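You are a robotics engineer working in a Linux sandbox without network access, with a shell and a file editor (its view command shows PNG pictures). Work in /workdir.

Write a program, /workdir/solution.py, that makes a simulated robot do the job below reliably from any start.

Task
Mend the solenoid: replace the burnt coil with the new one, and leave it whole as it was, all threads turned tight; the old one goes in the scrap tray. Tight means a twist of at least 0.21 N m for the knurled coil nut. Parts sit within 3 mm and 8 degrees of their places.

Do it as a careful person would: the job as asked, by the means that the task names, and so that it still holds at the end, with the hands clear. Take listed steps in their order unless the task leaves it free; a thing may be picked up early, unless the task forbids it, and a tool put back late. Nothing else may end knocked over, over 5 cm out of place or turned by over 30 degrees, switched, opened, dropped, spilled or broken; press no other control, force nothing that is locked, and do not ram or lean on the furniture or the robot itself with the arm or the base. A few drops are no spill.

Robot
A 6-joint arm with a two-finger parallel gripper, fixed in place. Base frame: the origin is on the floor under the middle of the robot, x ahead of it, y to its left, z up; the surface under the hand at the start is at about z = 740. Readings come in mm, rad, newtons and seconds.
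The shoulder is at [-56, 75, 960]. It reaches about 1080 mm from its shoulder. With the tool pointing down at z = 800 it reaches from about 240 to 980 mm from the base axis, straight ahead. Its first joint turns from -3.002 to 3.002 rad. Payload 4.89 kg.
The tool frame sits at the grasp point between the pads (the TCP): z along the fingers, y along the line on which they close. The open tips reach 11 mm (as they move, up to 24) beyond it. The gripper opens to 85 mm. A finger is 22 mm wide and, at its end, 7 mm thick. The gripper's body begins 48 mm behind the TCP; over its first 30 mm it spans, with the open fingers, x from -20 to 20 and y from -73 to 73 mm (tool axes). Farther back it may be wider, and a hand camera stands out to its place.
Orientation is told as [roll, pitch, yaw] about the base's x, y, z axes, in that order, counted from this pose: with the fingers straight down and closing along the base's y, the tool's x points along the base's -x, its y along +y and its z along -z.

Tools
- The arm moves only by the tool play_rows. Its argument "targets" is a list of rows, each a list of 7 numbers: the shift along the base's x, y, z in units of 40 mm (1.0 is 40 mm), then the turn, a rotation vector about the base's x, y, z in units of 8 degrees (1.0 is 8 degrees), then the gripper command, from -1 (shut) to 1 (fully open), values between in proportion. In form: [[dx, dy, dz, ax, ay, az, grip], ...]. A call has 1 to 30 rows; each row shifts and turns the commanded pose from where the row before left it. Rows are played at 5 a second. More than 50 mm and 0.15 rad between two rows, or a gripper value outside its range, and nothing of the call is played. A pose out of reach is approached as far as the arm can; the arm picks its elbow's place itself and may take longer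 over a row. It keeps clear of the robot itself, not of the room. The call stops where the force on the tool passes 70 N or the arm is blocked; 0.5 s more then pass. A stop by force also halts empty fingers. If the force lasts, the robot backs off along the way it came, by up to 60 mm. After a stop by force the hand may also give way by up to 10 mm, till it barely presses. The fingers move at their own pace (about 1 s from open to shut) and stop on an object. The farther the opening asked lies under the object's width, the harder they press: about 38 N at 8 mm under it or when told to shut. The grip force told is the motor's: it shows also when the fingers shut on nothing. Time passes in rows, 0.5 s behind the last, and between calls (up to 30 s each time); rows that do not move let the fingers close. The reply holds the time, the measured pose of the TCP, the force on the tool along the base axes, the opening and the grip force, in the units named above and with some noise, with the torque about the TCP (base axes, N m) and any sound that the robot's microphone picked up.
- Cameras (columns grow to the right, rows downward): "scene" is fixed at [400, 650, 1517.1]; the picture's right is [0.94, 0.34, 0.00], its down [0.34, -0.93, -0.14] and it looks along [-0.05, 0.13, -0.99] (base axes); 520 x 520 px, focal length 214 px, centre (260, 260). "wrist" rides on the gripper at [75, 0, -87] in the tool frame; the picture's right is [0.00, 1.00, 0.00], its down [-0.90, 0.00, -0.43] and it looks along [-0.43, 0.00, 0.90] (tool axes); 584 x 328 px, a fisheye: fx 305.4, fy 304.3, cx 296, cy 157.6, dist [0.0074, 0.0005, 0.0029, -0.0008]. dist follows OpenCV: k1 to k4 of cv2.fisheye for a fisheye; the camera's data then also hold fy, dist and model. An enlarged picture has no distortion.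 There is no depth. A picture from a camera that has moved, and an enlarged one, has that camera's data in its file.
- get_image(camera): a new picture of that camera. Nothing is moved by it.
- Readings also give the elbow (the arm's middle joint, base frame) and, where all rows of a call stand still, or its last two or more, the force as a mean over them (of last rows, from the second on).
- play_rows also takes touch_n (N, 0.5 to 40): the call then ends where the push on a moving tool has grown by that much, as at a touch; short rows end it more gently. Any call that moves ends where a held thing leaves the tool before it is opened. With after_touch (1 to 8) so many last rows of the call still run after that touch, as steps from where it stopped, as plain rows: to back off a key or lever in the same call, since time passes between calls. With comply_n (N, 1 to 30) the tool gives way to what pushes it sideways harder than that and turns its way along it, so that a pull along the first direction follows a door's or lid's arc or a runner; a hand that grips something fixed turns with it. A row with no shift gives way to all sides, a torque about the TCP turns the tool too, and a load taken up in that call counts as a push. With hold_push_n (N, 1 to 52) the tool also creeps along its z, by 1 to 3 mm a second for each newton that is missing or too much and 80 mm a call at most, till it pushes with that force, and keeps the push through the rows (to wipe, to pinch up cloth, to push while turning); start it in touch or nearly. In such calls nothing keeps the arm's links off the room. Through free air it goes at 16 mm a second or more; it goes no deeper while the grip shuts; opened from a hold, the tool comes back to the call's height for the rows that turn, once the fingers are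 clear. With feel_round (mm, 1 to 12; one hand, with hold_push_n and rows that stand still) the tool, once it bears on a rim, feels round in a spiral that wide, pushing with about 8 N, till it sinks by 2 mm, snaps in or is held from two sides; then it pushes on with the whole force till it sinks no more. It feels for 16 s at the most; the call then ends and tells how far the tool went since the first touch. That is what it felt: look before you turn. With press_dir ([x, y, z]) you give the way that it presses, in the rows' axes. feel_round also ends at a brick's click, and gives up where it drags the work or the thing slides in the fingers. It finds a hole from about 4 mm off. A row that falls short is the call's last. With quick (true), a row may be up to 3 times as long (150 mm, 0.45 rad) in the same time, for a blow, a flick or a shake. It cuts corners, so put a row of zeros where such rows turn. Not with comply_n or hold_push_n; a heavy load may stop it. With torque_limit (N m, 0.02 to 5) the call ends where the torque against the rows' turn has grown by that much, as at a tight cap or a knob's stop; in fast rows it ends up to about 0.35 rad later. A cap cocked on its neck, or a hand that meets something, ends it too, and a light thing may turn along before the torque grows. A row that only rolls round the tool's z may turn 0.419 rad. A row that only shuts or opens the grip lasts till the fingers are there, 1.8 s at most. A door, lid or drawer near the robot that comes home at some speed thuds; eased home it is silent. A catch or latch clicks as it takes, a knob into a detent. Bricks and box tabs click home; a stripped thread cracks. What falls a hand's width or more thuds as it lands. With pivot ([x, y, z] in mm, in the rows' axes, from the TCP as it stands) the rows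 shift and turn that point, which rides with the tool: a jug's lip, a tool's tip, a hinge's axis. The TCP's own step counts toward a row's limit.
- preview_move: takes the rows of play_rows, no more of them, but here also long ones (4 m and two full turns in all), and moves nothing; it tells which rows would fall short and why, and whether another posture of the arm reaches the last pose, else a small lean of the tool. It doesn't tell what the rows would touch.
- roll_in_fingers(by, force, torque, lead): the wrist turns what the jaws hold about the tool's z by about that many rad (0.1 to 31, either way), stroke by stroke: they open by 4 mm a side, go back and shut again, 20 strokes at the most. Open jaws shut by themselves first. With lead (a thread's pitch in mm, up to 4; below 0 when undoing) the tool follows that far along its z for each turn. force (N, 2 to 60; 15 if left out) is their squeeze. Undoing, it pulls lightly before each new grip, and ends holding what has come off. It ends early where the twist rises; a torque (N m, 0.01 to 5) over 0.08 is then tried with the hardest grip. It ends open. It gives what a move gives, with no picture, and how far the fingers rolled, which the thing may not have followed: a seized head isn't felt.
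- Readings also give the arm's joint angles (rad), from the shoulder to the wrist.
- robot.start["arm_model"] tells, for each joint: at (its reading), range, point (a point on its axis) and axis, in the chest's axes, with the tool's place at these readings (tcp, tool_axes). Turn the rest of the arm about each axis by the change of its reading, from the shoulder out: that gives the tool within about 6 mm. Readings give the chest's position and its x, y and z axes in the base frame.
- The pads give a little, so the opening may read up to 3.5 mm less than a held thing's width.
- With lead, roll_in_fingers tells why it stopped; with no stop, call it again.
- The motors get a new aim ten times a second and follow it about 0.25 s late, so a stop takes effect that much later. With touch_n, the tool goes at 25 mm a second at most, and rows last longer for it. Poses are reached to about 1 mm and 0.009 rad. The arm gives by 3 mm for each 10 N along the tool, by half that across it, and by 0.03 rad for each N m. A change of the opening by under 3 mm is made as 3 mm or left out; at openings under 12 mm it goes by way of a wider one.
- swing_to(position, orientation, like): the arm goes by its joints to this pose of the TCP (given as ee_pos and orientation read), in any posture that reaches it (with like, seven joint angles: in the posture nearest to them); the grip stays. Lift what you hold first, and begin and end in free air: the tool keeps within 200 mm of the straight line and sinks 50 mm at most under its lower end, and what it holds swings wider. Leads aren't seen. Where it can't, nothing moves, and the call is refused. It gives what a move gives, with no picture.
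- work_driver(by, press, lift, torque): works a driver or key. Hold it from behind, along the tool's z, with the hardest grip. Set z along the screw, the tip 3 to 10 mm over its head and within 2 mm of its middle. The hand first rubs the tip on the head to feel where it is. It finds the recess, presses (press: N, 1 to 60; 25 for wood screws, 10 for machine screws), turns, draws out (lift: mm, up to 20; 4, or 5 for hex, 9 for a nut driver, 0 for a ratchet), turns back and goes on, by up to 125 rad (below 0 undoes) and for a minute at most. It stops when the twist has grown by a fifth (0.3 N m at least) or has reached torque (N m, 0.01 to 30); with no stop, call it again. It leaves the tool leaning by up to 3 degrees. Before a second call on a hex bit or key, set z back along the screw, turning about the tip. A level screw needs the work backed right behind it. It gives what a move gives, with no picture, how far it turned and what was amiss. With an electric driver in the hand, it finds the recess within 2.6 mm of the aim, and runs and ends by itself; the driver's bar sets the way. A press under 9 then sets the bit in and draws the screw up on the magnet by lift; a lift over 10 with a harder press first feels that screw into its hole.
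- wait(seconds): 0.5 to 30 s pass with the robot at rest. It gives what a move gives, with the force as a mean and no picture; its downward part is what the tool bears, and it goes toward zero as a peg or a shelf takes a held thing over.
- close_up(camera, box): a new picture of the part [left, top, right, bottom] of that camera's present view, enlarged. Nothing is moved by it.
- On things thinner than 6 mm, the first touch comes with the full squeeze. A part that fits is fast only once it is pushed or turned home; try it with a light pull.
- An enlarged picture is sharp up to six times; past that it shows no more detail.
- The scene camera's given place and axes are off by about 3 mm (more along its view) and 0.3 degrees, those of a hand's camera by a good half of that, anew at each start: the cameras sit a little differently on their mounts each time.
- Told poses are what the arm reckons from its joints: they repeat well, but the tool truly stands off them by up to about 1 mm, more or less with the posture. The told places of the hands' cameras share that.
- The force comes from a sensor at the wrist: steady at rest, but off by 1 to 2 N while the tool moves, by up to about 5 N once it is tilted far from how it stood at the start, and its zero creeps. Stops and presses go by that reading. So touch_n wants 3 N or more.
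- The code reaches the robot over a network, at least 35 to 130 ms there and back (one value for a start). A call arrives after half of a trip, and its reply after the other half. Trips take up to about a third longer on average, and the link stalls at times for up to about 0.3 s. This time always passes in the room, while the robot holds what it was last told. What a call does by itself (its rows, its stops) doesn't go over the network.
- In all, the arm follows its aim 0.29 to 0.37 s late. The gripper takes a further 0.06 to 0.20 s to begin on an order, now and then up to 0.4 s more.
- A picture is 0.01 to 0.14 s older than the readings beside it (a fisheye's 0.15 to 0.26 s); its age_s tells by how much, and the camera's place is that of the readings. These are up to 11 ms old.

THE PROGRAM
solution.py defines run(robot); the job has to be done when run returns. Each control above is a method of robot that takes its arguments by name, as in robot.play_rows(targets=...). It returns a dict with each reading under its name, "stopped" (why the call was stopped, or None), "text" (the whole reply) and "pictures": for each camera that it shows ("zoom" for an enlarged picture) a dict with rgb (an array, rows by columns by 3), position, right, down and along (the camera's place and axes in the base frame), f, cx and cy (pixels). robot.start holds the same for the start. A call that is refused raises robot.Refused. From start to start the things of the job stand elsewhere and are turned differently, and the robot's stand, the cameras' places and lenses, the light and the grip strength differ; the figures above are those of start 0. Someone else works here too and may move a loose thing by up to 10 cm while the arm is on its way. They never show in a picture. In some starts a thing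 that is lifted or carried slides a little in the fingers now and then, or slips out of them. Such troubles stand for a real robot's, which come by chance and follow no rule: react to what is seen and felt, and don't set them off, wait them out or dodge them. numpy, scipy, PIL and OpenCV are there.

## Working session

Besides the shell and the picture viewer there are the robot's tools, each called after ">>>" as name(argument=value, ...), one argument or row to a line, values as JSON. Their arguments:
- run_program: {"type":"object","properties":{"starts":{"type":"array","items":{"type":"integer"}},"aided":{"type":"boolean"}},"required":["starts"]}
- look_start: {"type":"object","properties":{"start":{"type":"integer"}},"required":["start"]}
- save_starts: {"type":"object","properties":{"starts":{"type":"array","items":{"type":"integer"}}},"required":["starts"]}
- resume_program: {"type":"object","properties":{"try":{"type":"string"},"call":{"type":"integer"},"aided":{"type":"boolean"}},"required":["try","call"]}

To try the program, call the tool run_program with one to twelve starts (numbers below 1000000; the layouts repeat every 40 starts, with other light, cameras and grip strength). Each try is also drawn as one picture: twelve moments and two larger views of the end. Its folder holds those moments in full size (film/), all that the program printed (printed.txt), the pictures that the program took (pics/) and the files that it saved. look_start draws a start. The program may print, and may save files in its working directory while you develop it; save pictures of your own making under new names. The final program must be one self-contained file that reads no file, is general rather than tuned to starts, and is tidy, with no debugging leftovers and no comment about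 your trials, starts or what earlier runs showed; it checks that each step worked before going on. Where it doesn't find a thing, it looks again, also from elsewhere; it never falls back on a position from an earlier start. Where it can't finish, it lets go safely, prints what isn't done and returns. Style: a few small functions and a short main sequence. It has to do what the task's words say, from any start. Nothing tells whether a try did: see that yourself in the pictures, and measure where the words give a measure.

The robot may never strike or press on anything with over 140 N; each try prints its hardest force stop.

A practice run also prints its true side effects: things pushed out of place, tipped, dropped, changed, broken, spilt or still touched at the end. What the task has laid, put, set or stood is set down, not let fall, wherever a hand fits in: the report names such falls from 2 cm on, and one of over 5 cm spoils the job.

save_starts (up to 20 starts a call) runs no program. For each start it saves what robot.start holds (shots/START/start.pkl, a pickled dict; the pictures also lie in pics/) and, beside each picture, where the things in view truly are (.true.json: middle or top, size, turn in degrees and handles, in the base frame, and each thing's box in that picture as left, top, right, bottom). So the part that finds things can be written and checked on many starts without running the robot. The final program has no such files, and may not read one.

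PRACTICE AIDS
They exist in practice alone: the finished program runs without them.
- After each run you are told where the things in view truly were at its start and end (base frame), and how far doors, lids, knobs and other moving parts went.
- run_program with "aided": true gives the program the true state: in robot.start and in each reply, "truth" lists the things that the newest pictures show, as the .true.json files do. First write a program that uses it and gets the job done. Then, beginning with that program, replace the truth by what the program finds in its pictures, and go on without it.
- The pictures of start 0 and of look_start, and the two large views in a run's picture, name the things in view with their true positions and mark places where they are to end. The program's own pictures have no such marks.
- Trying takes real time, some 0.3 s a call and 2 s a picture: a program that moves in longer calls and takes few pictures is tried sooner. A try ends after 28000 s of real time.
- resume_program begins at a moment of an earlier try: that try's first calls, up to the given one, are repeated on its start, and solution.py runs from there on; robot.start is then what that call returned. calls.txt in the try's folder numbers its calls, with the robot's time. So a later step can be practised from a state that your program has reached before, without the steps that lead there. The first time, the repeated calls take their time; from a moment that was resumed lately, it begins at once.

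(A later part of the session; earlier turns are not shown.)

>>> run_program(
  starts=[1,2,3,5,6,7],
  aided=true,
)

```text
start 1: the program ran to its end; ended at 251 s after 143 calls; force stops 0; side effects: none; picture: runs/012_start1/film.png
truly, at the start (base frame, mm): new coil middle [478.0, 689.0, 762.0], turned 47.0 degrees; burnt coil middle [638.0, 638.0, 832.0], turned -45.0 degrees; scrap tray top [806.0, 509.0, 744.0], turned -45.0 degrees
truly, at the end (base frame, mm): new coil middle [639.0, 638.0, 832.0], turned -45.0 degrees; knurled coil nut middle [643.0, 643.0, 871.0], turned 69.0 degrees; burnt coil middle [766.0, 525.0, 766.0], turned -45.0 degrees; scrap tray top [806.0, 509.0, 744.0], turned -45.0 degrees; scrap tray middle [806.0, 509.0, 755.0], turned -45.0 degrees; leaflet middle [779.0, 871.0, 873.0], turned -57.0 degrees
'wrist'}
 #121 close_up seatedz {'camera': 'wrist', 'box': [208, 68, 384, 244]}
TRUTH new coil [639.0, 638.0, 832.0] -45.0 0 [810.0, 854.0]
TRUTH knurled coil nut [608.0, 523.0, 746.0] 69.0 0 [740.0, 753.0]
 #124 226.7 n=3 d=[0.0, 0.0, 0.0] r=[0.0, 0.0, 0.0]  -> [643.5, 643.9, 905.0] [0.0, -0.002, 0.789] F[-0.07, -0.57, -0.39] T[0.06, -0.05, -0.03] w44.5 g0.1 
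 #125 230.7 n=17 d=[-35.5, -120.7, -0.0] r=[-0.0, -0.0, 2.2]  -> [608.0, 523.6, 905.1] [-0.004, -0.002, 2.981] F[0.2, -0.3, -0.3] T[0.0, 0.02, 0.0] w44.8 g0.0 
 #126 232.6 n=6 d=[0.0, -0.2, -95.0] r=[-0.0, -0.0, 0.0]  -> [607.2, 523.5, 809.5] [0.0, 0.005, 2.98] F[0.08, -0.23, -0.25] T[0.0, -0.02, -0.02] w44.8 g0.2 
 #127 get_image nut {'camera': 'wrist'}
 #128 close_up nutz {'camera': 'wrist', 'box': [241, 108, 350, 217]}
TRUTH knurled coil nut [608.0, 523.0, 746.0] 69.0 0 [740.0, 753.0]
 #130 235.4 n=9 d=[0.2, -0.1, -43.9] r=[0.0, 0.0, -0.0] {'touch_n': 6} -> [608.1, 523.1, 765.3] [0.0, 0.004, 2.98] F[-0.3, -0.2, 0.5] T[0.0, -0.07, -0.01] w44.5 g0.0 
 #131 237.3 n=3 d=[0.0, 0.0, 0.0] r=[0.0, 0.0, 0.0]  -> [608.1, 523.1, 765.5] [0.0, 0.005, 2.98] F[-0.17, -0.29, 0.54] T[0.0, -0.07, -0.01] w28.2 g39.9 
 #132 239.4 n=7 d=[-0.1, -0.1, 134.3] r=[0.0, 0.0, 0.0]  -> [608.0, 523.1, 899.3] [0.007, -0.004, 2.979] F[0.0, -0.7, -1.0] T[0.09, -0.03, -0.02] w28.2 g39.6 
 #133 241.9 n=9 d=[35.5, 120.4, 0.2] r=[0.0, -0.0, 0.0]  -> [643.4, 643.6, 899.8] [0.0, -0.004, 2.979] F[-0.21, -0.75, -0.42] T[0.11, -0.06, 0.0] w28.2 g40.3 
 #134 get_image heldnut {'camera': 'wrist'}
 #135 close_up heldnutz {'camera': 'wrist', 'box': [237, 151, 354, 267]}
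TRUTH knurled coil nut [643.0, 644.0, 881.0] 69.0 0 [874.0, 887.0]
 #137 244.4 n=14 d=[0.4, -0.4, -21.9] r=[-0.0, -0.0, 0.0] {'touch_n': 5} -> [643.3, 643.6, 890.1] [0.0, -0.002, 2.979] F[-0.5, -0.4, -0.1] T[0.06, -0.14, 0.0] w28.2 g39.5 {'stopped in row 8': 'the force on the tool changed by as much as was asked; the c'}
TRUTH knurled coil nut [643.0, 643.0, 871.0] 69.0 0 [864.0, 877.0]
 #139 246.2 n=3 d=[0.0, 0.0, 0.0] r=[0.0, 0.0, 0.0]  -> [643.3, 643.6, 890.1] [0.0, -0.002, 2.979] F[-0.54, -0.64, -0.07] T[0.06, -0.1, -0.01] w44.8 g0.0 
 #140 250.7 n=19 d=[0.2, -0.1, 24.9] r=[-0.0, -0.0, -2.19]  -> [643.5, 643.3, 916.0] [-0.004, -0.004, 0.789] F[-0.09, -0.6, -0.29] T[0.06, -0.06, -0.02] w44.8 g0.2 
 #141 get_image loose {'camera': 'wrist'}
 #142 close_up loosez {'camera': 'wrist', 'box': [207, 70, 386, 249]}
TRUTH knurled coil nut [643.0, 643.0, 871.0] 69.0 0 [864.0, 877.0]

start 2: the program ran to its end; ended at 262 s after 143 calls; force stops 0; side effects: none; picture: runs/012_start2/film.png
truly, at the start (base frame, mm): new coil middle [456.0, 783.0, 762.0], turned -56.0 degrees; knurled coil nut middle [537.0, 608.0, 860.0], turned -45.0 degrees; burnt coil middle [532.0, 603.0, 832.0], turned -45.0 degrees; scrap tray top [700.0, 474.0, 744.0], turned -45.0 degrees
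truly, at the end (base frame, mm): new coil middle [532.0, 603.0, 832.0], turned -45.0 degrees; knurled coil nut middle [537.0, 608.0, 871.0], turned 70.0 degrees; burnt coil middle [659.0, 490.0, 766.0], turned -45.0 degrees; scrap tray top [700.0, 474.0, 744.0], turned -45.0 degrees; scrap tray middle [700.0, 474.0, 755.0], turned -45.0 degrees; leaflet middle [700.0, 847.0, 873.0], turned -50.0 degrees
ed {'camera': 'wrist'}
 #121 close_up seatedz {'camera': 'wrist', 'box': [209, 73, 384, 248]}
TRUTH new coil [532.0, 603.0, 832.0] -45.0 0 [810.0, 854.0]
TRUTH knurled coil nut [501.0, 489.0, 746.0] 70.0 0 [740.0, 753.0]
 #124 236.3 n=3 d=[0.0, 0.0, 0.0] r=[0.0, 0.0, 0.0]  -> [537.1, 607.6, 904.5] [0.005, 0.002, 0.783] F[0.09, 0.28, 0.0] T[-0.06, -0.01, 0.0] w44.5 g0.1 
 #125 240.5 n=17 d=[-36.2, -118.8, 0.2] r=[0.0, -0.0, 2.2]  -> [501.3, 489.3, 904.7] [0.002, -0.004, 2.988] F[-0.3, 0.8, 0.4] T[-0.13, -0.05, 0.02] w44.5 g0.1 
 #126 242.7 n=6 d=[-0.1, -0.1, -94.9] r=[0.0, -0.0, -0.0]  -> [501.1, 488.4, 810.1] [0.002, -0.004, 2.988] F[0.14, 0.07, 0.51] T[0.03, 0.0, 0.01] w44.5 g0.2 
 #127 get_image nut {'camera': 'wrist'}
 #128 close_up nutz {'camera': 'wrist', 'box': [239, 108, 347, 216]}
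TRUTH knurled coil nut [501.0, 489.0, 746.0] 70.0 0 [740.0, 753.0]
 #130 245.8 n=9 d=[-0.0, 0.2, -44.0] r=[0.0, -0.0, 0.0] {'touch_n': 6} -> [501.3, 488.8, 766.2] [0.002, -0.004, 2.988] F[-0.2, 0.0, 0.9] T[-0.02, -0.04, 0.02] w44.5 g0.1 
 #131 247.6 n=3 d=[0.0, 0.0, 0.0] r=[0.0, 0.0, 0.0]  -> [501.3, 488.8, 766.3] [0.002, -0.004, 2.988] F[-0.17, 0.05, 0.98] T[0.0, -0.05, 0.03] w28.0 g41.9 
 #132 249.8 n=7 d=[-0.2, 0.1, 133.9] r=[0.0, -0.0, 0.0]  -> [501.2, 488.7, 899.4] [0.0, -0.002, 2.988] F[0.1, 0.0, -0.4] T[-0.02, 0.01, -0.01] w28.0 g41.8 
 #133 252.5 n=9 d=[36.3, 119.2, 0.2] r=[-0.0, -0.0, 0.0]  -> [537.2, 608.1, 899.2] [0.0, -0.002, 2.988] F[-0.07, 0.07, 0.16] T[0.0, -0.06, 0.0] w28.0 g42.2 
 #134 get_image heldnut {'camera': 'wrist'}
 #135 close_up heldnutz {'camera': 'wrist', 'box': [235, 149, 351, 265]}
TRUTH knurled coil nut [536.0, 609.0, 880.0] 70.0 0 [873.0, 886.0]
 #137 255.3 n=14 d=[1.3, -0.9, -21.8] r=[-0.0, -0.0, -0.0] {'touch_n': 5} -> [538.4, 607.6, 890.9] [0.0, -0.002, 2.988] F[0.0, 0.1, 0.8] T[-0.02, 0.01, 0.03] w28.0 g42.1 {'stopped in row 8': 'the force on the tool changed by as much as was asked; the c'}
TRUTH knurled coil nut [537.0, 608.0, 871.0] 70.0 0 [864.0, 877.0]
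 #139 257.2 n=3 d=[0.0, 0.0, 0.0] r=[0.0, 0.0, 0.0]  -> [538.4, 607.6, 890.9] [0.0, -0.002, 2.988] F[0.0, 0.06, 0.68] T[-0.03, -0.03, 0.02] w44.8 g0.1 
 #140 261.8 n=19 d=[-1.0, 0.5, 24.1] r=[-0.0, -0.0, -2.2]  -> [536.7, 607.7, 914.6] [0.002, 0.004, 0.785] F[0.04, 0.21, 0.02] T[-0.01, 0.0, 0.0] w44.8 g0.0 
 #141 get_image loose {'camera': 'wrist'}
 #142 close_up loosez {'camera': 'wrist', 'box': [206, 75, 386, 254]}
TRUTH knurled coil nut [537.0, 608.0, 871.0] 70.0 0 [864.0, 877.0]

start 3: the program crashed; ended at 156 s after 61 calls; force stops 0; side effects: none; picture: runs/012_start3/film.png
truly, at the start (base frame, mm): new coil middle [468.0, 583.0, 762.0], turned -8.0 degrees; knurled coil nut middle [573.0, 643.0, 860.0], turned -45.0 degrees; burnt coil middle [567.0, 638.0, 832.0], turned -45.0 degrees; scrap tray top [735.0, 509.0, 744.0], turned -45.0 degrees
truly, at the end (base frame, mm): new coil middle [468.0, 583.0, 762.0], turned -8.0 degrees; knurled coil nut middle [573.0, 643.0, 871.0], turned 72.0 degrees; burnt coil middle [567.0, 638.0, 832.0], turned -45.0 degrees; scrap tray top [735.0, 509.0, 744.0], turned -45.0 degrees; scrap tray middle [735.0, 509.0, 755.0], turned -45.0 degrees; leaflet middle [732.0, 885.0, 873.0], turned -36.0 degrees
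5, -0.01] w37.6 g0.1 
 #51 128.5 n=11 d=[0.0, 0.0, 0.0] r=[0.0, 0.0, -4.41]  -> [573.1, 643.5, 888.9] [-0.004, 0.0, -1.421] F[-0.5, -0.2, -0.4] T[0.01, -0.07, 0.0] w37.6 g0.0 
 #52 129.4 n=1 d=[0.2, -0.2, -0.2] r=[0.0, -0.0, 0.0]  -> [573.1, 643.5, 889.1] [-0.004, 0.0, -1.418] F[-0.5, -0.4, -0.6] T[0.04, -0.07, 0.01] w37.6 g0.1 
 #53 131.4 n=3 d=[0.0, 0.0, 0.0] r=[0.0, 0.0, 0.0]  -> [572.5, 643.3, 888.9] [0.003, 0.004, -1.417] F[-0.81, 0.05, 0.01] T[0.02, 0.05, 0.02] w27.5 g40.8 
 #54 138.3 n=30 d=[0.0, 0.0, 1.2] r=[0.0, 0.0, 4.41]  -> [572.1, 643.7, 890.2] [0.001, -0.002, 2.999] F[-5.1, 0.2, 1.1] T[-0.06, -0.08, -0.04] w27.5 g40.9 
 #55 139.9 n=8 d=[0.0, 0.0, 16.0] r=[0.0, 0.0, 0.0] {'touch_n': 8} -> [572.1, 643.7, 890.2] [0.001, -0.004, 3.004] F[-2.1, 3.0, -1.5] T[-0.08, -0.09, -0.03] w27.5 g40.6 {'stopped in row 5': 'the force on the tool changed by as much as was asked; the c'}
 #56 141.4 n=3 d=[0.0, 0.0, 0.0] r=[0.0, 0.0, 0.0]  -> [573.6, 642.7, 890.3] [-0.002, 0.006, 2.995] F[-0.79, 0.55, -0.53] T[-0.04, -0.08, 0.0] w37.6 g0.1 
 #57 144.3 n=11 d=[0.0, 0.0, 0.0] r=[0.0, 0.0, -4.41]  -> [573.1, 642.7, 890.3] [-0.002, 0.0, -1.42] F[-0.7, 0.0, -0.5] T[-0.01, -0.11, -0.01] w37.6 g0.1 
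 #58 145.3 n=1 d=[-0.7, 0.8, -0.5] r=[-0.0, -0.0, 0.0]  -> [572.8, 643.7, 890.4] [-0.002, 0.0, -1.417] F[-0.4, -0.2, -0.1] T[0.01, -0.05, -0.01] w37.6 g0.1 
 #59 147.0 n=3 d=[0.0, 0.0, 0.0] r=[0.0, 0.0, 0.0]  -> [572.4, 643.6, 889.4] [-0.002, 0.0, -1.417] F[-0.47, -0.11, -0.1] T[0.0, -0.03, 0.02] w28.1 g41.1 
 #60 153.7 n=30 d=[0.0, 0.0, 1.2] r=[0.0, 0.0, 4.41]  -> [572.2, 643.4, 889.9] [-0.002, 0.0, 2.992] F[-0.4, 0.0, -0.3] T[-0.01, -0.07, 0.01] w28.1 g40.7 
 #61 155.7 n=8 d=[0.0, 0.0, 16.0] r=[0.0, 0.0, 0.0] {'touch_n': 8} -> [572.2, 643.4, 904.6] [-0.002, 0.0, 2.99] F[-0.5, 0.1, -0.8] T[-0.02, -0.07, -0.01] w0.0 g31.1 {'stopped in row 8': 'the held thing left the tool; the commanded pose is now the '}
Traceback (most recent call last):
  File "solution.py", line 182, in run
    if i >= 5 and not h.play([np.r_[0, 0, 2, 0, 0, 0]] * 8, touch_n=8): break
                      ~~~~~~^^^^^^^^^^^^^^^^^^^^^^^^^^^^^^^^^^^^^^^^^^
  File "solution.py", line 85, in play
    raise Slipped("it slipped out of the fingers")
<run_path>.Slipped: it slipped out of the fingers

start 5: the program ran to its end; ended at 199 s after 109 calls; force stops 0; side effects: none; picture: runs/012_start5/film.png
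truly, at the start (base frame, mm): new coil middle [593.0, 760.0, 762.0], turned -171.0 degrees; burnt coil middle [638.0, 638.0, 832.0], turned -45.0 degrees; scrap tray top [806.0, 509.0, 744.0], turned -45.0 degrees
truly, at the end (base frame, mm): new coil middle [593.0, 760.0, 762.0], turned -171.0 degrees; burnt coil middle [765.0, 526.0, 766.0], turned -45.0 degrees; scrap tray top [806.0, 509.0, 744.0], turned -45.0 degrees; leaflet middle [792.0, 861.0, 873.0], turned -59.0 degrees; scrap tray middle [806.0, 509.0, 755.0], turned -45.0 degrees
uch_n': 4} -> [770.2, 530.6, 783.9] [-0.002, 0.002, 0.782] F[-0.6, 2.3, 0.5] T[-0.32, -0.08, 0.0] w40.1 g35.6 {'stopped in row 7': 'the force on the tool changed by as much as was asked; the c'}
 #83 184.2 n=3 d=[0.0, 0.0, 0.0] r=[0.0, 0.0, 0.0]  -> [770.2, 530.5, 783.9] [0.005, -0.004, 0.782] F[-0.05, 1.44, 0.48] T[-0.17, 0.01, 0.0] w56.8 g0.0 
 #84 185.9 n=5 d=[0.5, -0.2, 66.1] r=[-0.0, -0.0, -0.0]  -> [771.3, 530.2, 849.7] [0.005, -0.004, 0.782] F[-0.63, 1.4, 0.64] T[-0.23, -0.1, -0.01] w56.8 g0.0 
 #85 get_image oldtray {'camera': 'wrist'}
 #86 close_up oldtrayz {'camera': 'wrist', 'box': [213, 67, 376, 230]}
 #87 188.7 n=10 d=[-169.9, 70.7, 110.1] r=[-0.0, -0.0, 0.0]  -> [601.6, 600.6, 959.8] [-0.002, 0.0, 0.782] F[0.2, 1.39, 0.61] T[-0.21, 0.11, 0.0] w56.8 g0.1 
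 #88 get_image bare {'camera': 'wrist'}
 #89 close_up barez {'camera': 'wrist', 'box': [230, 126, 361, 257]}
TRUTH new coil [593.0, 760.0, 762.0] -171.0 0 [740.0, 784.0]
 #91 preview would fall short: row 6 (row 6: joint 3 at its end (1 is at the shoulder); short by 27.0 mm and 0.017 rad; no 
 #92 preview would fall short: row 6 (row 6: joint 3 at its end (1 is at the shoulder); short by 8.0 mm and 0.0 rad; no cle
 #94 191.5 n=8 d=[-7.0, 151.7, -59.9] r=[0.08, -0.07, 0.12]  -> [593.9, 751.4, 899.7] [0.0, -0.103, 0.906] F[-0.38, 1.49, 0.44] T[-0.18, -0.14, -0.02] w56.8 g0.0 
 #95 get_image new {'camera': 'wrist'}
 #96 close_up newz {'camera': 'wrist', 'box': [223, 32, 367, 176]}
TRUTH new coil [593.0, 760.0, 762.0] -171.0 0 [740.0, 784.0]
 #98 preview would fall short: row 9, 12, 15, 18 (row 9: joint 3 at its end (1 is at the shoulder); short by 2.0 mm and 0.0
 #99 preview would fall short: row 16 (row 16: joint 3 at its end (1 is at the shoulder); short by 2.0 mm and 0.07 rad; no 
 #101 196.7 n=20 d=[0.1, 0.4, 0.1] r=[0.15, 0.19, -2.3]  -> [594.6, 752.6, 900.1] [0.079, 0.07, -1.412] F[0.35, 1.57, 0.01] T[-0.24, 0.04, -0.03] w56.8 g0.2 
 #102 get_image new {'camera': 'wrist'}
 #103 close_up newz {'camera': 'wrist', 'box': [213, 62, 353, 201]}
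 #104 preview would fall short: row 3 (row 3: joint 3 at its end (1 is at the shoulder); short by 11.0 mm and 0.017 rad; no 
 #106 198.7 n=5 d=[-0.1, -0.0, -65.0] r=[-0.04, 0.03, 0.0]  -> [593.9, 752.1, 835.3] [0.042, 0.035, -1.413] F[0.3, 1.72, -0.2] T[-0.25, 0.08, -0.01] w56.8 g0.0 
 #107 get_image new {'camera': 'wrist'}
 #108 close_up newz {'camera': 'wrist', 'box': [207, 73, 378, 244]}
TRUTH new coil [593.0, 760.0, 762.0] -171.0 0 [740.0, 784.0]
FAR

start 6: the program ran to its end; ended at 263 s after 161 calls; force stops 0; side effects: none; picture: runs/012_start6/film.png
truly, at the start (base frame, mm): new coil middle [521.0, 668.0, 762.0], turned -134.0 degrees; burnt coil middle [638.0, 638.0, 832.0], turned -45.0 degrees; scrap tray top [806.0, 509.0, 744.0], turned -45.0 degrees
truly, at the end (base frame, mm): new coil middle [639.0, 638.0, 832.0], turned -45.0 degrees; knurled coil nut middle [643.0, 643.0, 871.0], turned 74.0 degrees; burnt coil middle [764.0, 527.0, 766.0], turned -45.0 degrees; scrap tray top [806.0, 509.0, 744.0], turned -45.0 degrees; leaflet middle [671.0, 857.0, 873.0], turned -37.0 degrees; scrap tray middle [806.0, 509.0, 755.0], turned -45.0 degrees
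wrist'}
 #139 close_up seatedz {'camera': 'wrist', 'box': [209, 71, 384, 246]}
TRUTH new coil [639.0, 638.0, 832.0] -45.0 0 [810.0, 854.0]
TRUTH knurled coil nut [612.0, 499.0, 746.0] 72.0 0 [740.0, 753.0]
 #142 239.3 n=3 d=[0.0, 0.0, 0.0] r=[0.0, 0.0, 0.0]  -> [643.7, 643.5, 905.1] [0.0, 0.0, 0.784] F[0.2, 0.25, 0.07] T[-0.06, 0.03, 0.03] w45.5 g0.1 
 #143 243.4 n=17 d=[-31.6, -144.5, -0.1] r=[-0.0, -0.0, 2.2]  -> [611.1, 499.4, 905.1] [-0.004, -0.004, 2.991] F[0.3, -0.2, 0.2] T[0.01, 0.06, 0.03] w45.5 g0.1 
 #144 245.2 n=6 d=[0.3, -0.1, -95.0] r=[-0.0, -0.0, -0.0]  -> [611.6, 499.6, 809.8] [-0.004, -0.004, 2.988] F[0.51, -0.12, 0.19] T[0.04, 0.02, 0.05] w45.5 g0.1 
 #145 get_image nut {'camera': 'wrist'}
 #146 close_up nutz {'camera': 'wrist', 'box': [241, 107, 349, 215]}
TRUTH knurled coil nut [612.0, 499.0, 746.0] 72.0 0 [740.0, 753.0]
 #148 247.9 n=9 d=[0.1, -0.2, -43.9] r=[-0.0, -0.0, 0.0] {'touch_n': 6} -> [611.0, 499.2, 765.2] [0.006, -0.002, 2.988] F[0.3, 0.2, 0.4] T[-0.04, 0.04, 0.03] w45.5 g0.1 
 #149 249.8 n=3 d=[0.0, 0.0, 0.0] r=[0.0, 0.0, 0.0]  -> [611.0, 499.2, 765.4] [0.006, -0.002, 2.988] F[0.13, 0.15, 0.72] T[-0.05, 0.0, 0.03] w27.8 g44.9 
 #150 251.9 n=7 d=[0.5, -0.1, 134.3] r=[0.0, -0.0, 0.0]  -> [612.0, 499.2, 900.1] [0.006, -0.002, 2.988] F[0.4, 0.4, -0.6] T[-0.06, 0.06, 0.04] w27.8 g44.3 
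 #151 254.6 n=10 d=[31.5, 144.4, -0.0] r=[0.0, -0.0, -0.0]  -> [643.0, 643.7, 899.7] [-0.003, 0.004, 2.988] F[0.34, 0.09, -0.03] T[-0.01, 0.05, 0.03] w27.8 g44.9 
 #152 get_image heldnut {'camera': 'wrist'}
 #153 close_up heldnutz {'camera': 'wrist', 'box': [235, 150, 351, 266]}
TRUTH knurled coil nut [644.0, 644.0, 881.0] 72.0 1 [874.0, 888.0]
 #155 256.9 n=14 d=[-0.9, -0.4, -21.9] r=[-0.0, 0.0, -0.0] {'touch_n': 5} -> [642.6, 643.2, 890.2] [0.003, 0.005, 2.988] F[0.7, -0.3, -2.3] T[-0.27, -0.04, 0.04] w27.8 g45.0 {'stopped in row 8': 'the force on the tool changed by as much as was asked; the c'}
TRUTH knurled coil nut [643.0, 643.0, 871.0] 74.0 0 [864.0, 877.0]
 #157 258.7 n=3 d=[0.0, 0.0, 0.0] r=[0.0, 0.0, 0.0]  -> [642.2, 644.2, 891.1] [-0.005, 0.002, 2.988] F[0.17, -0.4, -0.94] T[0.02, -0.04, 0.01] w44.8 g0.0 
 #158 263.1 n=19 d=[1.0, -0.0, 24.5] r=[0.0, 0.0, -2.2]  -> [644.5, 644.1, 915.6] [-0.002, -0.003, 0.785] F[0.35, 0.02, -0.13] T[-0.01, 0.08, 0.01] w44.8 g0.1 
 #159 get_image loose {'camera': 'wrist'}
 #160 close_up loosez {'camera': 'wrist', 'box': [207, 70, 387, 250]}
TRUTH knurled coil nut [643.0, 643.0, 871.0] 74.0 0 [864.0, 877.0]

start 7: the program crashed; ended at 164 s after 71 calls; force stops 0; side effects: sv nut on the floor; picture: runs/012_start7/film.png
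truly, at the start (base frame, mm): new coil middle [587.0, 442.0, 762.0], turned 161.0 degrees; knurled coil nut middle [608.0, 538.0, 860.0], turned -45.0 degrees; burnt coil middle [603.0, 532.0, 832.0], turned -45.0 degrees; scrap tray top [771.0, 403.0, 744.0], turned -45.0 degrees
truly, at the end (base frame, mm): new coil middle [587.0, 436.0, 762.0], turned 162.0 degrees; knurled coil nut middle [800.0, -1232.0, 14.0], turned 99.0 degrees; burnt coil middle [603.0, 533.0, 832.0], turned -46.0 degrees; scrap tray top [771.0, 403.0, 744.0], turned -45.0 degrees; scrap tray middle [771.0, 403.0, 755.0], turned -45.0 degrees; leaflet middle [779.0, 745.0, 873.0], turned -35.0 degrees
0.01] w85.3 g0.1 
 #67 161.1 n=1 d=[0.1, -0.3, 23.5] r=[-0.0, 0.0, -0.0]  -> [585.0, 457.4, 930.1] [-0.002, 0.002, 2.99] F[-0.1, -0.1, -0.3] T[0.01, 0.0, -0.02] w85.3 g0.0 {'heard': 'thud'}
 #69 get_image fall {'camera': 'wrist'}
TRUTH knurled coil nut [793.0, -1186.0, 14.0] -81.0 90 [-6.0, 34.0]
FELL from [585.1 457.5 906.4] knurled coil nut {'name': 'knurled coil nut', 'centre': [793.0, -1186.0, 14.0], 'size': [28.0, 28.0, 13.0], 'yaw': -81.0, 'tilt': 90, 'foot_top_z': [-6.0, 34.0]}
Traceback (most recent call last):
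  File "solution.py", line 188, in run
    h.move(at_height(spot, h.pos[2]), speed=100); h.move(at_height(spot, 775), speed=100)
    ~~~~~~^^^^^^^^^^^^^^^^^^^^^^^^^^^^^^^^^^^^^^
  File "solution.py", line 99, in move
    return self.play(self.path(to, yaw, tilt, speed) + [STILL] * rest, **options)
           ~~~~~~~~~^^^^^^^^^^^^^^^^^^^^^^^^^^^^^^^^^^^^^^^^^^^^^^^^^^^^^^^^^^^^^
  File "solution.py", line 85, in play
    raise Slipped("it slipped out of the fingers")
<run_path>.Slipped: it slipped out of the fingers

During handling of the above exception, another exception occurred:

Traceback (most recent call last):
  File "solution.py", line 191, in run
    except Slipped: fallen(h, 'knurled coil nut')
                    ~~~~~~^^^^^^^^^^^^^^^^^^^^^^^
  File "solution.py", line 166, in fallen
    q = at_height(c, 890); h.move(q, y, lean(h, q, y), rest=2); snap(h, 'fallen_' + name[:3], c, 55)
                                        ~~~~^^^^^^^^^
  File "solution.py", line 157, in lean
    if h.reaches(p + 3 * heading(bearing(p)), yaw, ax * a): return ax * a
       ~~~~~~~~~^^^^^^^^^^^^^^^^^^^^^^^^^^^^^^^^^^^^^^^^^^
  File "solution.py", line 104, in reaches
    return "would fall short" not in self.robot.preview_move(targets=self.rows(steps if len(steps) <= 30 else [whole]))
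                                     ~~~~~~~~~~~~~~~~~~~~~~~^^^^^^^^^^^^^^^^^^^^^^^^^^^^^^^^^^^^^^^^^^^^^^^^^^^^^^^^^^^
  File "solution.py", line 117, in call
    r = getattr(s._r, name)(**kw); s.n += 1
Refused: -41.14909710128388 is not a number from -37.5 to 37.5
```

```bash
cd /workdir; ls; ls src runs; cat src/hand0.py; cat src/dev.py
```

```text
lib0.py
lib1.py
mont.py
pics
runs
shots
solution.py
src
start0
v
runs:
002_start0
003_start0
004_start0
005_start0
006_start0
007_start0
008_start13
009_start11
009_start4
009_start9
010_start11
011_start11
012_start1
012_start2
012_start3
012_start5
012_start6
012_start7

src:
dev.py
gather.py
hand0.py
import cv2
import numpy as np
from scipy.spatial.transform import Rotation

UP = np.array([0.0, 0.0, 1.0])
POINTING_DOWN = np.diag([-1.0, 1.0, -1.0])
STILL = np.zeros(6)


class Trouble(Exception):
    pass


class Slipped(Trouble):
    pass


def turn(vector):
    return Rotation.from_rotvec(vector).as_matrix()


def rotvec(matrix):
    return Rotation.from_matrix(matrix).as_rotvec()


def heading(angle):
    return np.array([np.cos(angle), np.sin(angle), 0.0])


def bearing(vector):
    return float(np.arctan2(vector[1], vector[0]))


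def nearest(angle, to, period=2 * np.pi):
    return to + (angle - to + period / 2) % period - period / 2


def at_height(point, z):
    return np.array([point[0], point[1], z], float)


def tool_axes(yaw, tilt=(0, 0, 0)):
    return turn(tilt) @ turn(yaw * UP) @ POINTING_DOWN


def yaw_and_tilt(axes, near):
    cross = np.cross(-UP, axes[:, 2])
    sine = np.linalg.norm(cross)
    tilt = cross / max(sine, 1e-9) * np.arctan2(sine, -axes[2, 2])
    return nearest(bearing(-turn(-tilt) @ axes[:, 0]), near), tilt


class Hand:
    def __init__(self, robot):
        self.robot = robot
        self.opening = 85.0
        self.take_reading(robot.start)
        self.aim, self.aim_axes = self.pos, self.axes

    def take_reading(self, reply):
        self.reading = reply
        self.pos = np.array(reply["ee_pos"], float)
        self.axes = Rotation.from_euler("xyz", reply["orientation"]).as_matrix() @ POINTING_DOWN
        self.width = reply["gripper_width"]
        self.force = np.array(reply.get("mean force", reply["force"]), float)
        self.twist = reply["ft_torque"][2]
        joints = reply["joint angles"]
        self.yaw, self.tilt = yaw_and_tilt(self.axes, joints[0] - joints[-1])

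    def rows(self, steps):
        return [[*(s[:3] / 40), *(np.degrees(s[3:]) / 8), self.opening / 42.5 - 1] for s in np.array(steps, float)]

    def play(self, steps, **options):
        for first in range(0, len(steps), 30):
            part = np.array(steps[first:first + 30], float)
            reply = self.robot.play_rows(targets=self.rows(part), **options)
            self.take_reading(reply)
            for step in part:
                self.aim, self.aim_axes = self.aim + step[:3], turn(step[3:]) @ self.aim_axes
            shift, swing = self.pos - self.aim, rotvec(self.axes @ self.aim_axes.T)
            self.aim = self.aim + shift * (1.0 if np.linalg.norm(shift) > 1.5 else 0.3)
            self.aim_axes = turn(swing * (1.0 if np.linalg.norm(swing) > 0.015 else 0.3)) @ self.aim_axes
            why = reply["stopped"] or ""
            if "left the tool" in why:
                raise Slipped("it slipped out of the fingers")
            if why:
                return True
        return False

    def path(self, to, yaw=None, tilt=(0, 0, 0), speed=150):
        yaw0, tilt0 = yaw_and_tilt(self.aim_axes, self.yaw)
        yaw = yaw0 if yaw is None else yaw
        shift, lean = np.asarray(to, float) - self.aim, np.asarray(tilt, float) - tilt0
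        count = int(max(np.linalg.norm(shift) * 5 / speed, np.hypot(yaw - yaw0, np.linalg.norm(lean)) / 0.13)) + 1
        poses = [tool_axes(yaw0 + (yaw - yaw0) * s, tilt0 + lean * s) for s in np.linspace(0, 1, count + 1)]
        return [np.r_[shift / count, rotvec(b @ a.T)] for a, b in zip(poses, poses[1:])]

    def move(self, to, yaw=None, tilt=(0, 0, 0), speed=150, rest=0, **options):
        return self.play(self.path(to, yaw, tilt, speed) + [STILL] * rest, **options)

    def reaches(self, to, yaw=None, tilt=(0, 0, 0)):
        steps = self.path(to, yaw, tilt)
        whole = np.r_[np.sum(steps, 0)[:3], rotvec(tool_axes(self.yaw if yaw is None else yaw, tilt) @ self.aim_axes.T)]
        return "would fall short" not in self.robot.preview_move(targets=self.rows(steps if len(steps) <= 30 else [whole]))

    def set_fingers(self, opening):
        self.opening = opening
        self.play([STILL] * 3)


import pickle
class Logged:
    def __init__(s, robot):
        s._r = robot; s.start = robot.start; s.Refused = robot.Refused; s.n = 0; s.last = robot.start; s.tag = ''
    def __getattr__(s, name):
        def call(**kw):
            r = getattr(s._r, name)(**kw); s.n += 1
            if name in ('get_image', 'close_up'):
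                p = r['pictures']['zoom' if name == 'close_up' else kw['camera']]
                q = dict(p); q['rgb'] = cv2.imencode('.png', p['rgb'])[1]
                pickle.dump(dict(pic=q, truth=r.get('truth'), pos=s.last['ee_pos'], ori=s.last['orientation'], width=s.last['gripper_width'], kw=kw), open(f'p{s.n:03d}_{s.tag}.pkl', 'wb'))
                print(f' #{s.n} {name} {s.tag} {kw}')
            elif name == 'preview_move':
                if 'would fall short' in r: print(f' #{s.n} preview', r['text'][:110])
            else:
                s.last = r
                t = kw.get('targets')
                what = '' if t is None else f"n={len(t)} d={np.round(np.sum(t,0)[:3]*40,1).tolist()} r={np.round(np.radians(np.sum(t,0)[3:6]*8),2).tolist()}"
                skip = ('truth','stopped','text','time_s','ee_pos','orientation','force','mean force','ft_torque','gripper_width','grasp_force','joint angles','elbow','chest position','chest axes','pictures',"joints allow a turn about the tool's z of")
                more = {k: (r[k][:60] if isinstance(r[k], str) else r[k]) for k in r if k not in skip}
                print(f" #{s.n} {r['time_s']} {what} { {k: v for k, v in kw.items() if k != 'targets'} or ''} -> {r['ee_pos']} {r['orientation']} F{r.get('mean force', r['force'])} T{r['ft_torque']} w{r['gripper_width']} g{r['grasp_force']} {more or ''}")
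            return r
        return call
```

```bash
cd /workdir; cat src/gather.py; cat mont.py; ls runs/012_start1 | head -80
```

```text
def true(h, name):
    h.robot.tag = 'truth'
    r = h.robot._r.get_image(camera='wrist')
    h.robot.n += 1
    for t in r['truth']:
        if t['name'] == name:
            print('TRUTH', name, t['centre'], t['yaw'], t['tilt'], t['foot_top_z']); return t
def fish(p, pt):
    q = np.array([p['right'], p['down'], p['along']]) @ (pt - p['position'])
    r = np.hypot(q[0], q[1]); th = np.arctan2(r, q[2])
    return np.array([p['cx'], p['cy']]) + p['f'] * th * q[:2] / r, np.linalg.norm(q)
def snap(h, tag, pt=None, rad=45):
    h.robot.tag = tag
    p = h.robot.get_image(camera='wrist')['pictures']['wrist']
    if pt is None: return
    c, d = fish(p, pt); r = p['f'] * rad / d
    h.robot.tag = tag + 'z'
    h.robot.close_up(camera='wrist', box=[int(max(c[0]-r,0)), int(max(c[1]-r,0)), int(min(c[0]+r,584)), int(min(c[1]+r,328))])
def lean(h, p, yaw):
    ax = np.cross(heading(bearing(p)), UP)
    for a in np.radians([0, 3, 6, 9, 12, 16]):
        if h.reaches(p + 3 * heading(bearing(p)), yaw, ax * a): return ax * a
    return ax * a
def fallen(h, name):
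    h.set_fingers(85); p = h.pos.copy(); h.move(at_height(p, 930), tilt=lean(h, at_height(p, 930), h.yaw))
    h.robot._r.wait(seconds=2); h.robot.n += 1
    snap(h, 'fall'); t = true(h, name); print('FELL from', p, name, t)
    c = np.array(t['centre'], float)
    for dy in (-1.6, 0, 1.6):
        y = bearing(c) + dy
        q = at_height(c, 890); h.move(q, y, lean(h, q, y), rest=2); snap(h, 'fallen_' + name[:3], c, 55)
    return t
def run(robot):
    h = Hand(Logged(robot))
    t = true(h, 'burnt coil'); y = np.radians(45); u = heading(y); v = heading(y + np.pi / 2)
    c = np.array(t['centre'], float) + 7.5 * u
    ax = np.round((c @ u - 10) / 50) * 50 + 10, np.round(c @ v / 50) * 50
    axis = ax[0] * u + ax[1] * v; print('axis', axis, c)
    h.move(at_height(axis - 120 * u, 1080), y, rest=2); snap(h, 'survey')
    for dy in (0, -np.pi / 2, np.pi / 2):
        h.move(at_height(axis, 915), y + dy, rest=2); snap(h, 'valve', at_height(axis, 845), 50)
    h.set_fingers(40); h.move(at_height(axis, 915), y - 2.2)
    z = 880; h.move(at_height(axis, z), speed=80)
    for i in range(14):
        h.set_fingers(0)
        h.play([np.r_[0, 0, 0.041, 0, 0, 0.147]] * 30); z += 1.23
        if i >= 5 and not h.play([np.r_[0, 0, 2, 0, 0, 0]] * 8, touch_n=8): break
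        h.set_fingers(38); h.play([np.r_[0, 0, 0, 0, 0, -0.401]] * 11); h.move(at_height(axis, z), y - 2.2)
    print('strokes', i + 1)
    spot = axis - 110 * u - 60 * v
    try:
        snap(h, 'heldnut', h.pos - 20 * UP, 25)
        h.move(at_height(spot, h.pos[2]), speed=100); h.move(at_height(spot, 775), speed=100)
        h.move(at_height(spot, 755), speed=15, touch_n=4); h.set_fingers(45); h.move(at_height(spot, 820), rest=2)
        snap(h, 'nut', at_height(spot, 746), 30)
    except Slipped: fallen(h, 'knurled coil nut')
    h.move(at_height(h.pos, 905)); h.set_fingers(56); h.move(at_height(axis, 905), y, rest=2); snap(h, 'old', at_height(axis, 835), 50)
    h.move(at_height(axis, 850), speed=60); h.set_fingers(0)
    tray = axis - 170 * v + 10 * u
    try:
        h.move(at_height(axis, 915), speed=25, touch_n=25); h.move(at_height(axis - 90 * v, 915), speed=100); h.move(at_height(tray, 830), speed=100); h.move(at_height(tray, 795), speed=100)
        h.move(at_height(tray, 770), speed=15, touch_n=4); h.set_fingers(56); h.move(at_height(tray, 850), rest=2); snap(h, 'oldtray', at_height(tray, 766), 50)
    except Slipped: fallen(h, 'burnt coil')
    h.move(at_height(axis - 60 * u, 960), y, rest=2); snap(h, 'bare', at_height(axis, 830), 55)
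    for attempt in range(3):
        t = true(h, 'new coil')
        if t['tilt'] > 5: return
        ty = np.radians(t['yaw']) + np.pi / 2; c = np.array(t['centre'], float) + 7.5 * heading(ty)
        q = at_height(c, 900); h.move(q, bearing(c), lean(h, q, bearing(c)), rest=2); snap(h, 'new', c, 55)
        t = true(h, 'new coil')
        ty = np.radians(t['yaw']) + np.pi / 2; c = np.array(t['centre'], float) + 7.5 * heading(ty)
        ty = nearest(ty, bearing(c) - 0.13)
        if abs(ty - bearing(c) + 0.13) > 2.8: print('GAP'); ty = nearest(ty, bearing(c), np.pi); snap(h, 'new', c, 55); return
        h.move(q, ty, lean(h, q, ty), rest=2); snap(h, 'new', c, 55)
        q = at_height(c, 835); tl = lean(h, q, ty); h.move(q, ty, tl, rest=2); snap(h, 'new', c, 50)
        t = true(h, 'new coil'); c2 = np.array(t['centre'], float) + 7.5 * heading(ty)
        if np.linalg.norm(c2 - c) > 2: print('MOVED', c, c2); h.move(at_height(c, 900), ty, lean(h, at_height(c, 900), ty)); continue
        if np.linalg.norm(tl) > 0: print('FAR'); return
        if h.move(at_height(c, 780), speed=25, touch_n=6): print('BUMP'); return
        h.set_fingers(0)
        try:
            h.move(at_height(c, 795), speed=50, rest=2); snap(h, 'heldnew', h.pos - 15 * UP, 45)
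            h.move(at_height(c, 915), speed=100); h.move(at_height(axis, 915), y, speed=100, rest=2); snap(h, 'heldnew', h.pos - 15 * UP, 45)
            t = true(h, 'new coil'); c = np.array(t['centre'], float) + 7.5 * u
            d = at_height(axis - c, 0); dz = h.pos[2] - c[2]
            h.move(at_height(h.pos + d, 832 + dz - 5), speed=15, touch_n=12) if False else None
            h.move(at_height(h.pos + d, 893 + dz), speed=15)
            h.move(at_height(h.aim, 832 + dz - 8), speed=15, touch_n=12)
            true(h, 'new coil'); h.set_fingers(56); h.move(at_height(axis, 905), speed=60, rest=2); snap(h, 'seated', at_height(axis, 835), 50); true(h, 'new coil')
            break
        except Slipped: fallen(h, 'new coil')
    else: return
    for attempt in range(3):
        t = true(h, 'knurled coil nut')
        if t is None: h.move(at_height(spot, 915), rest=2); t = true(h, 'knurled coil nut')
        if 5 < t['tilt'] < 175: return
        c = np.array(t['centre'], float)
        h.set_fingers(45); h.move(at_height(c, 905), y + 2.2); h.move(at_height(c, 810), rest=2); snap(h, 'nut', c, 30)
        if np.linalg.norm(np.array(true(h, 'knurled coil nut')['centre']) - c) > 2: print('MOVED NUT'); h.move(at_height(c, 905)); continue
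        h.move(at_height(c, c[2] + 20), speed=25, touch_n=6); h.set_fingers(0)
        try:
            h.move(at_height(c, 900), speed=100); h.move(at_height(axis, 900), speed=100, rest=2); snap(h, 'heldnut', h.pos - 20 * UP, 25)
            t = true(h, 'knurled coil nut'); d = at_height(axis - t['centre'], 0)
            h.move(at_height(h.pos + d, 878), speed=8, touch_n=5); true(h, 'knurled coil nut')
            break
        except Slipped: fallen(h, 'knurled coil nut')
    else: return
    h.set_fingers(45); h.move(at_height(axis, 915), y, rest=2); snap(h, 'loose', at_height(axis, 850), 50); true(h, 'knurled coil nut')
import sys,cv2,numpy as np
out=sys.argv[1]; cols=int(sys.argv[2]); fs=sys.argv[3:]
ims=[cv2.imread(f) for f in fs]
H=max(i.shape[0] for i in ims); W=max(i.shape[1] for i in ims)
t=[]
for f,i in zip(fs,ims):
    c=np.zeros((H,W,3),np.uint8); c[:i.shape[0],:i.shape[1]]=i
    cv2.putText(c,f[-34:],(3,14),0,0.45,(0,255,255),1); t.append(c)
while len(t)%cols: t.append(t[0]*0)
cv2.imwrite(out,np.vstack([np.hstack(t[i:i+cols]) for i in range(0,len(t),cols)]))
calls.txt
film
film.png
p003_survey.pkl
p005_valve.pkl
p006_valvez.pkl
p008_valve.pkl
p009_valvez.pkl
p011_valve.pkl
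p012_valvez.pkl
p062_heldnut.pkl
p063_heldnutz.pkl
p069_nut.pkl
p070_nutz.pkl
p074_old.pkl
p075_oldz.pkl
p085_oldtray.pkl
p086_oldtrayz.pkl
p088_bare.pkl
p089_barez.pkl
p093_new.pkl
p094_newz.pkl
p098_new.pkl
p099_newz.pkl
p102_new.pkl
p103_newz.pkl
p108_heldnew.pkl
p109_heldnewz.pkl
p112_heldnew.pkl
p113_heldnewz.pkl
p120_seated.pkl
p121_seatedz.pkl
p127_nut.pkl
p128_nutz.pkl
p134_heldnut.pkl
p135_heldnutz.pkl
p141_loose.pkl
p142_loosez.pkl
pics
printed.txt
solution.py
```

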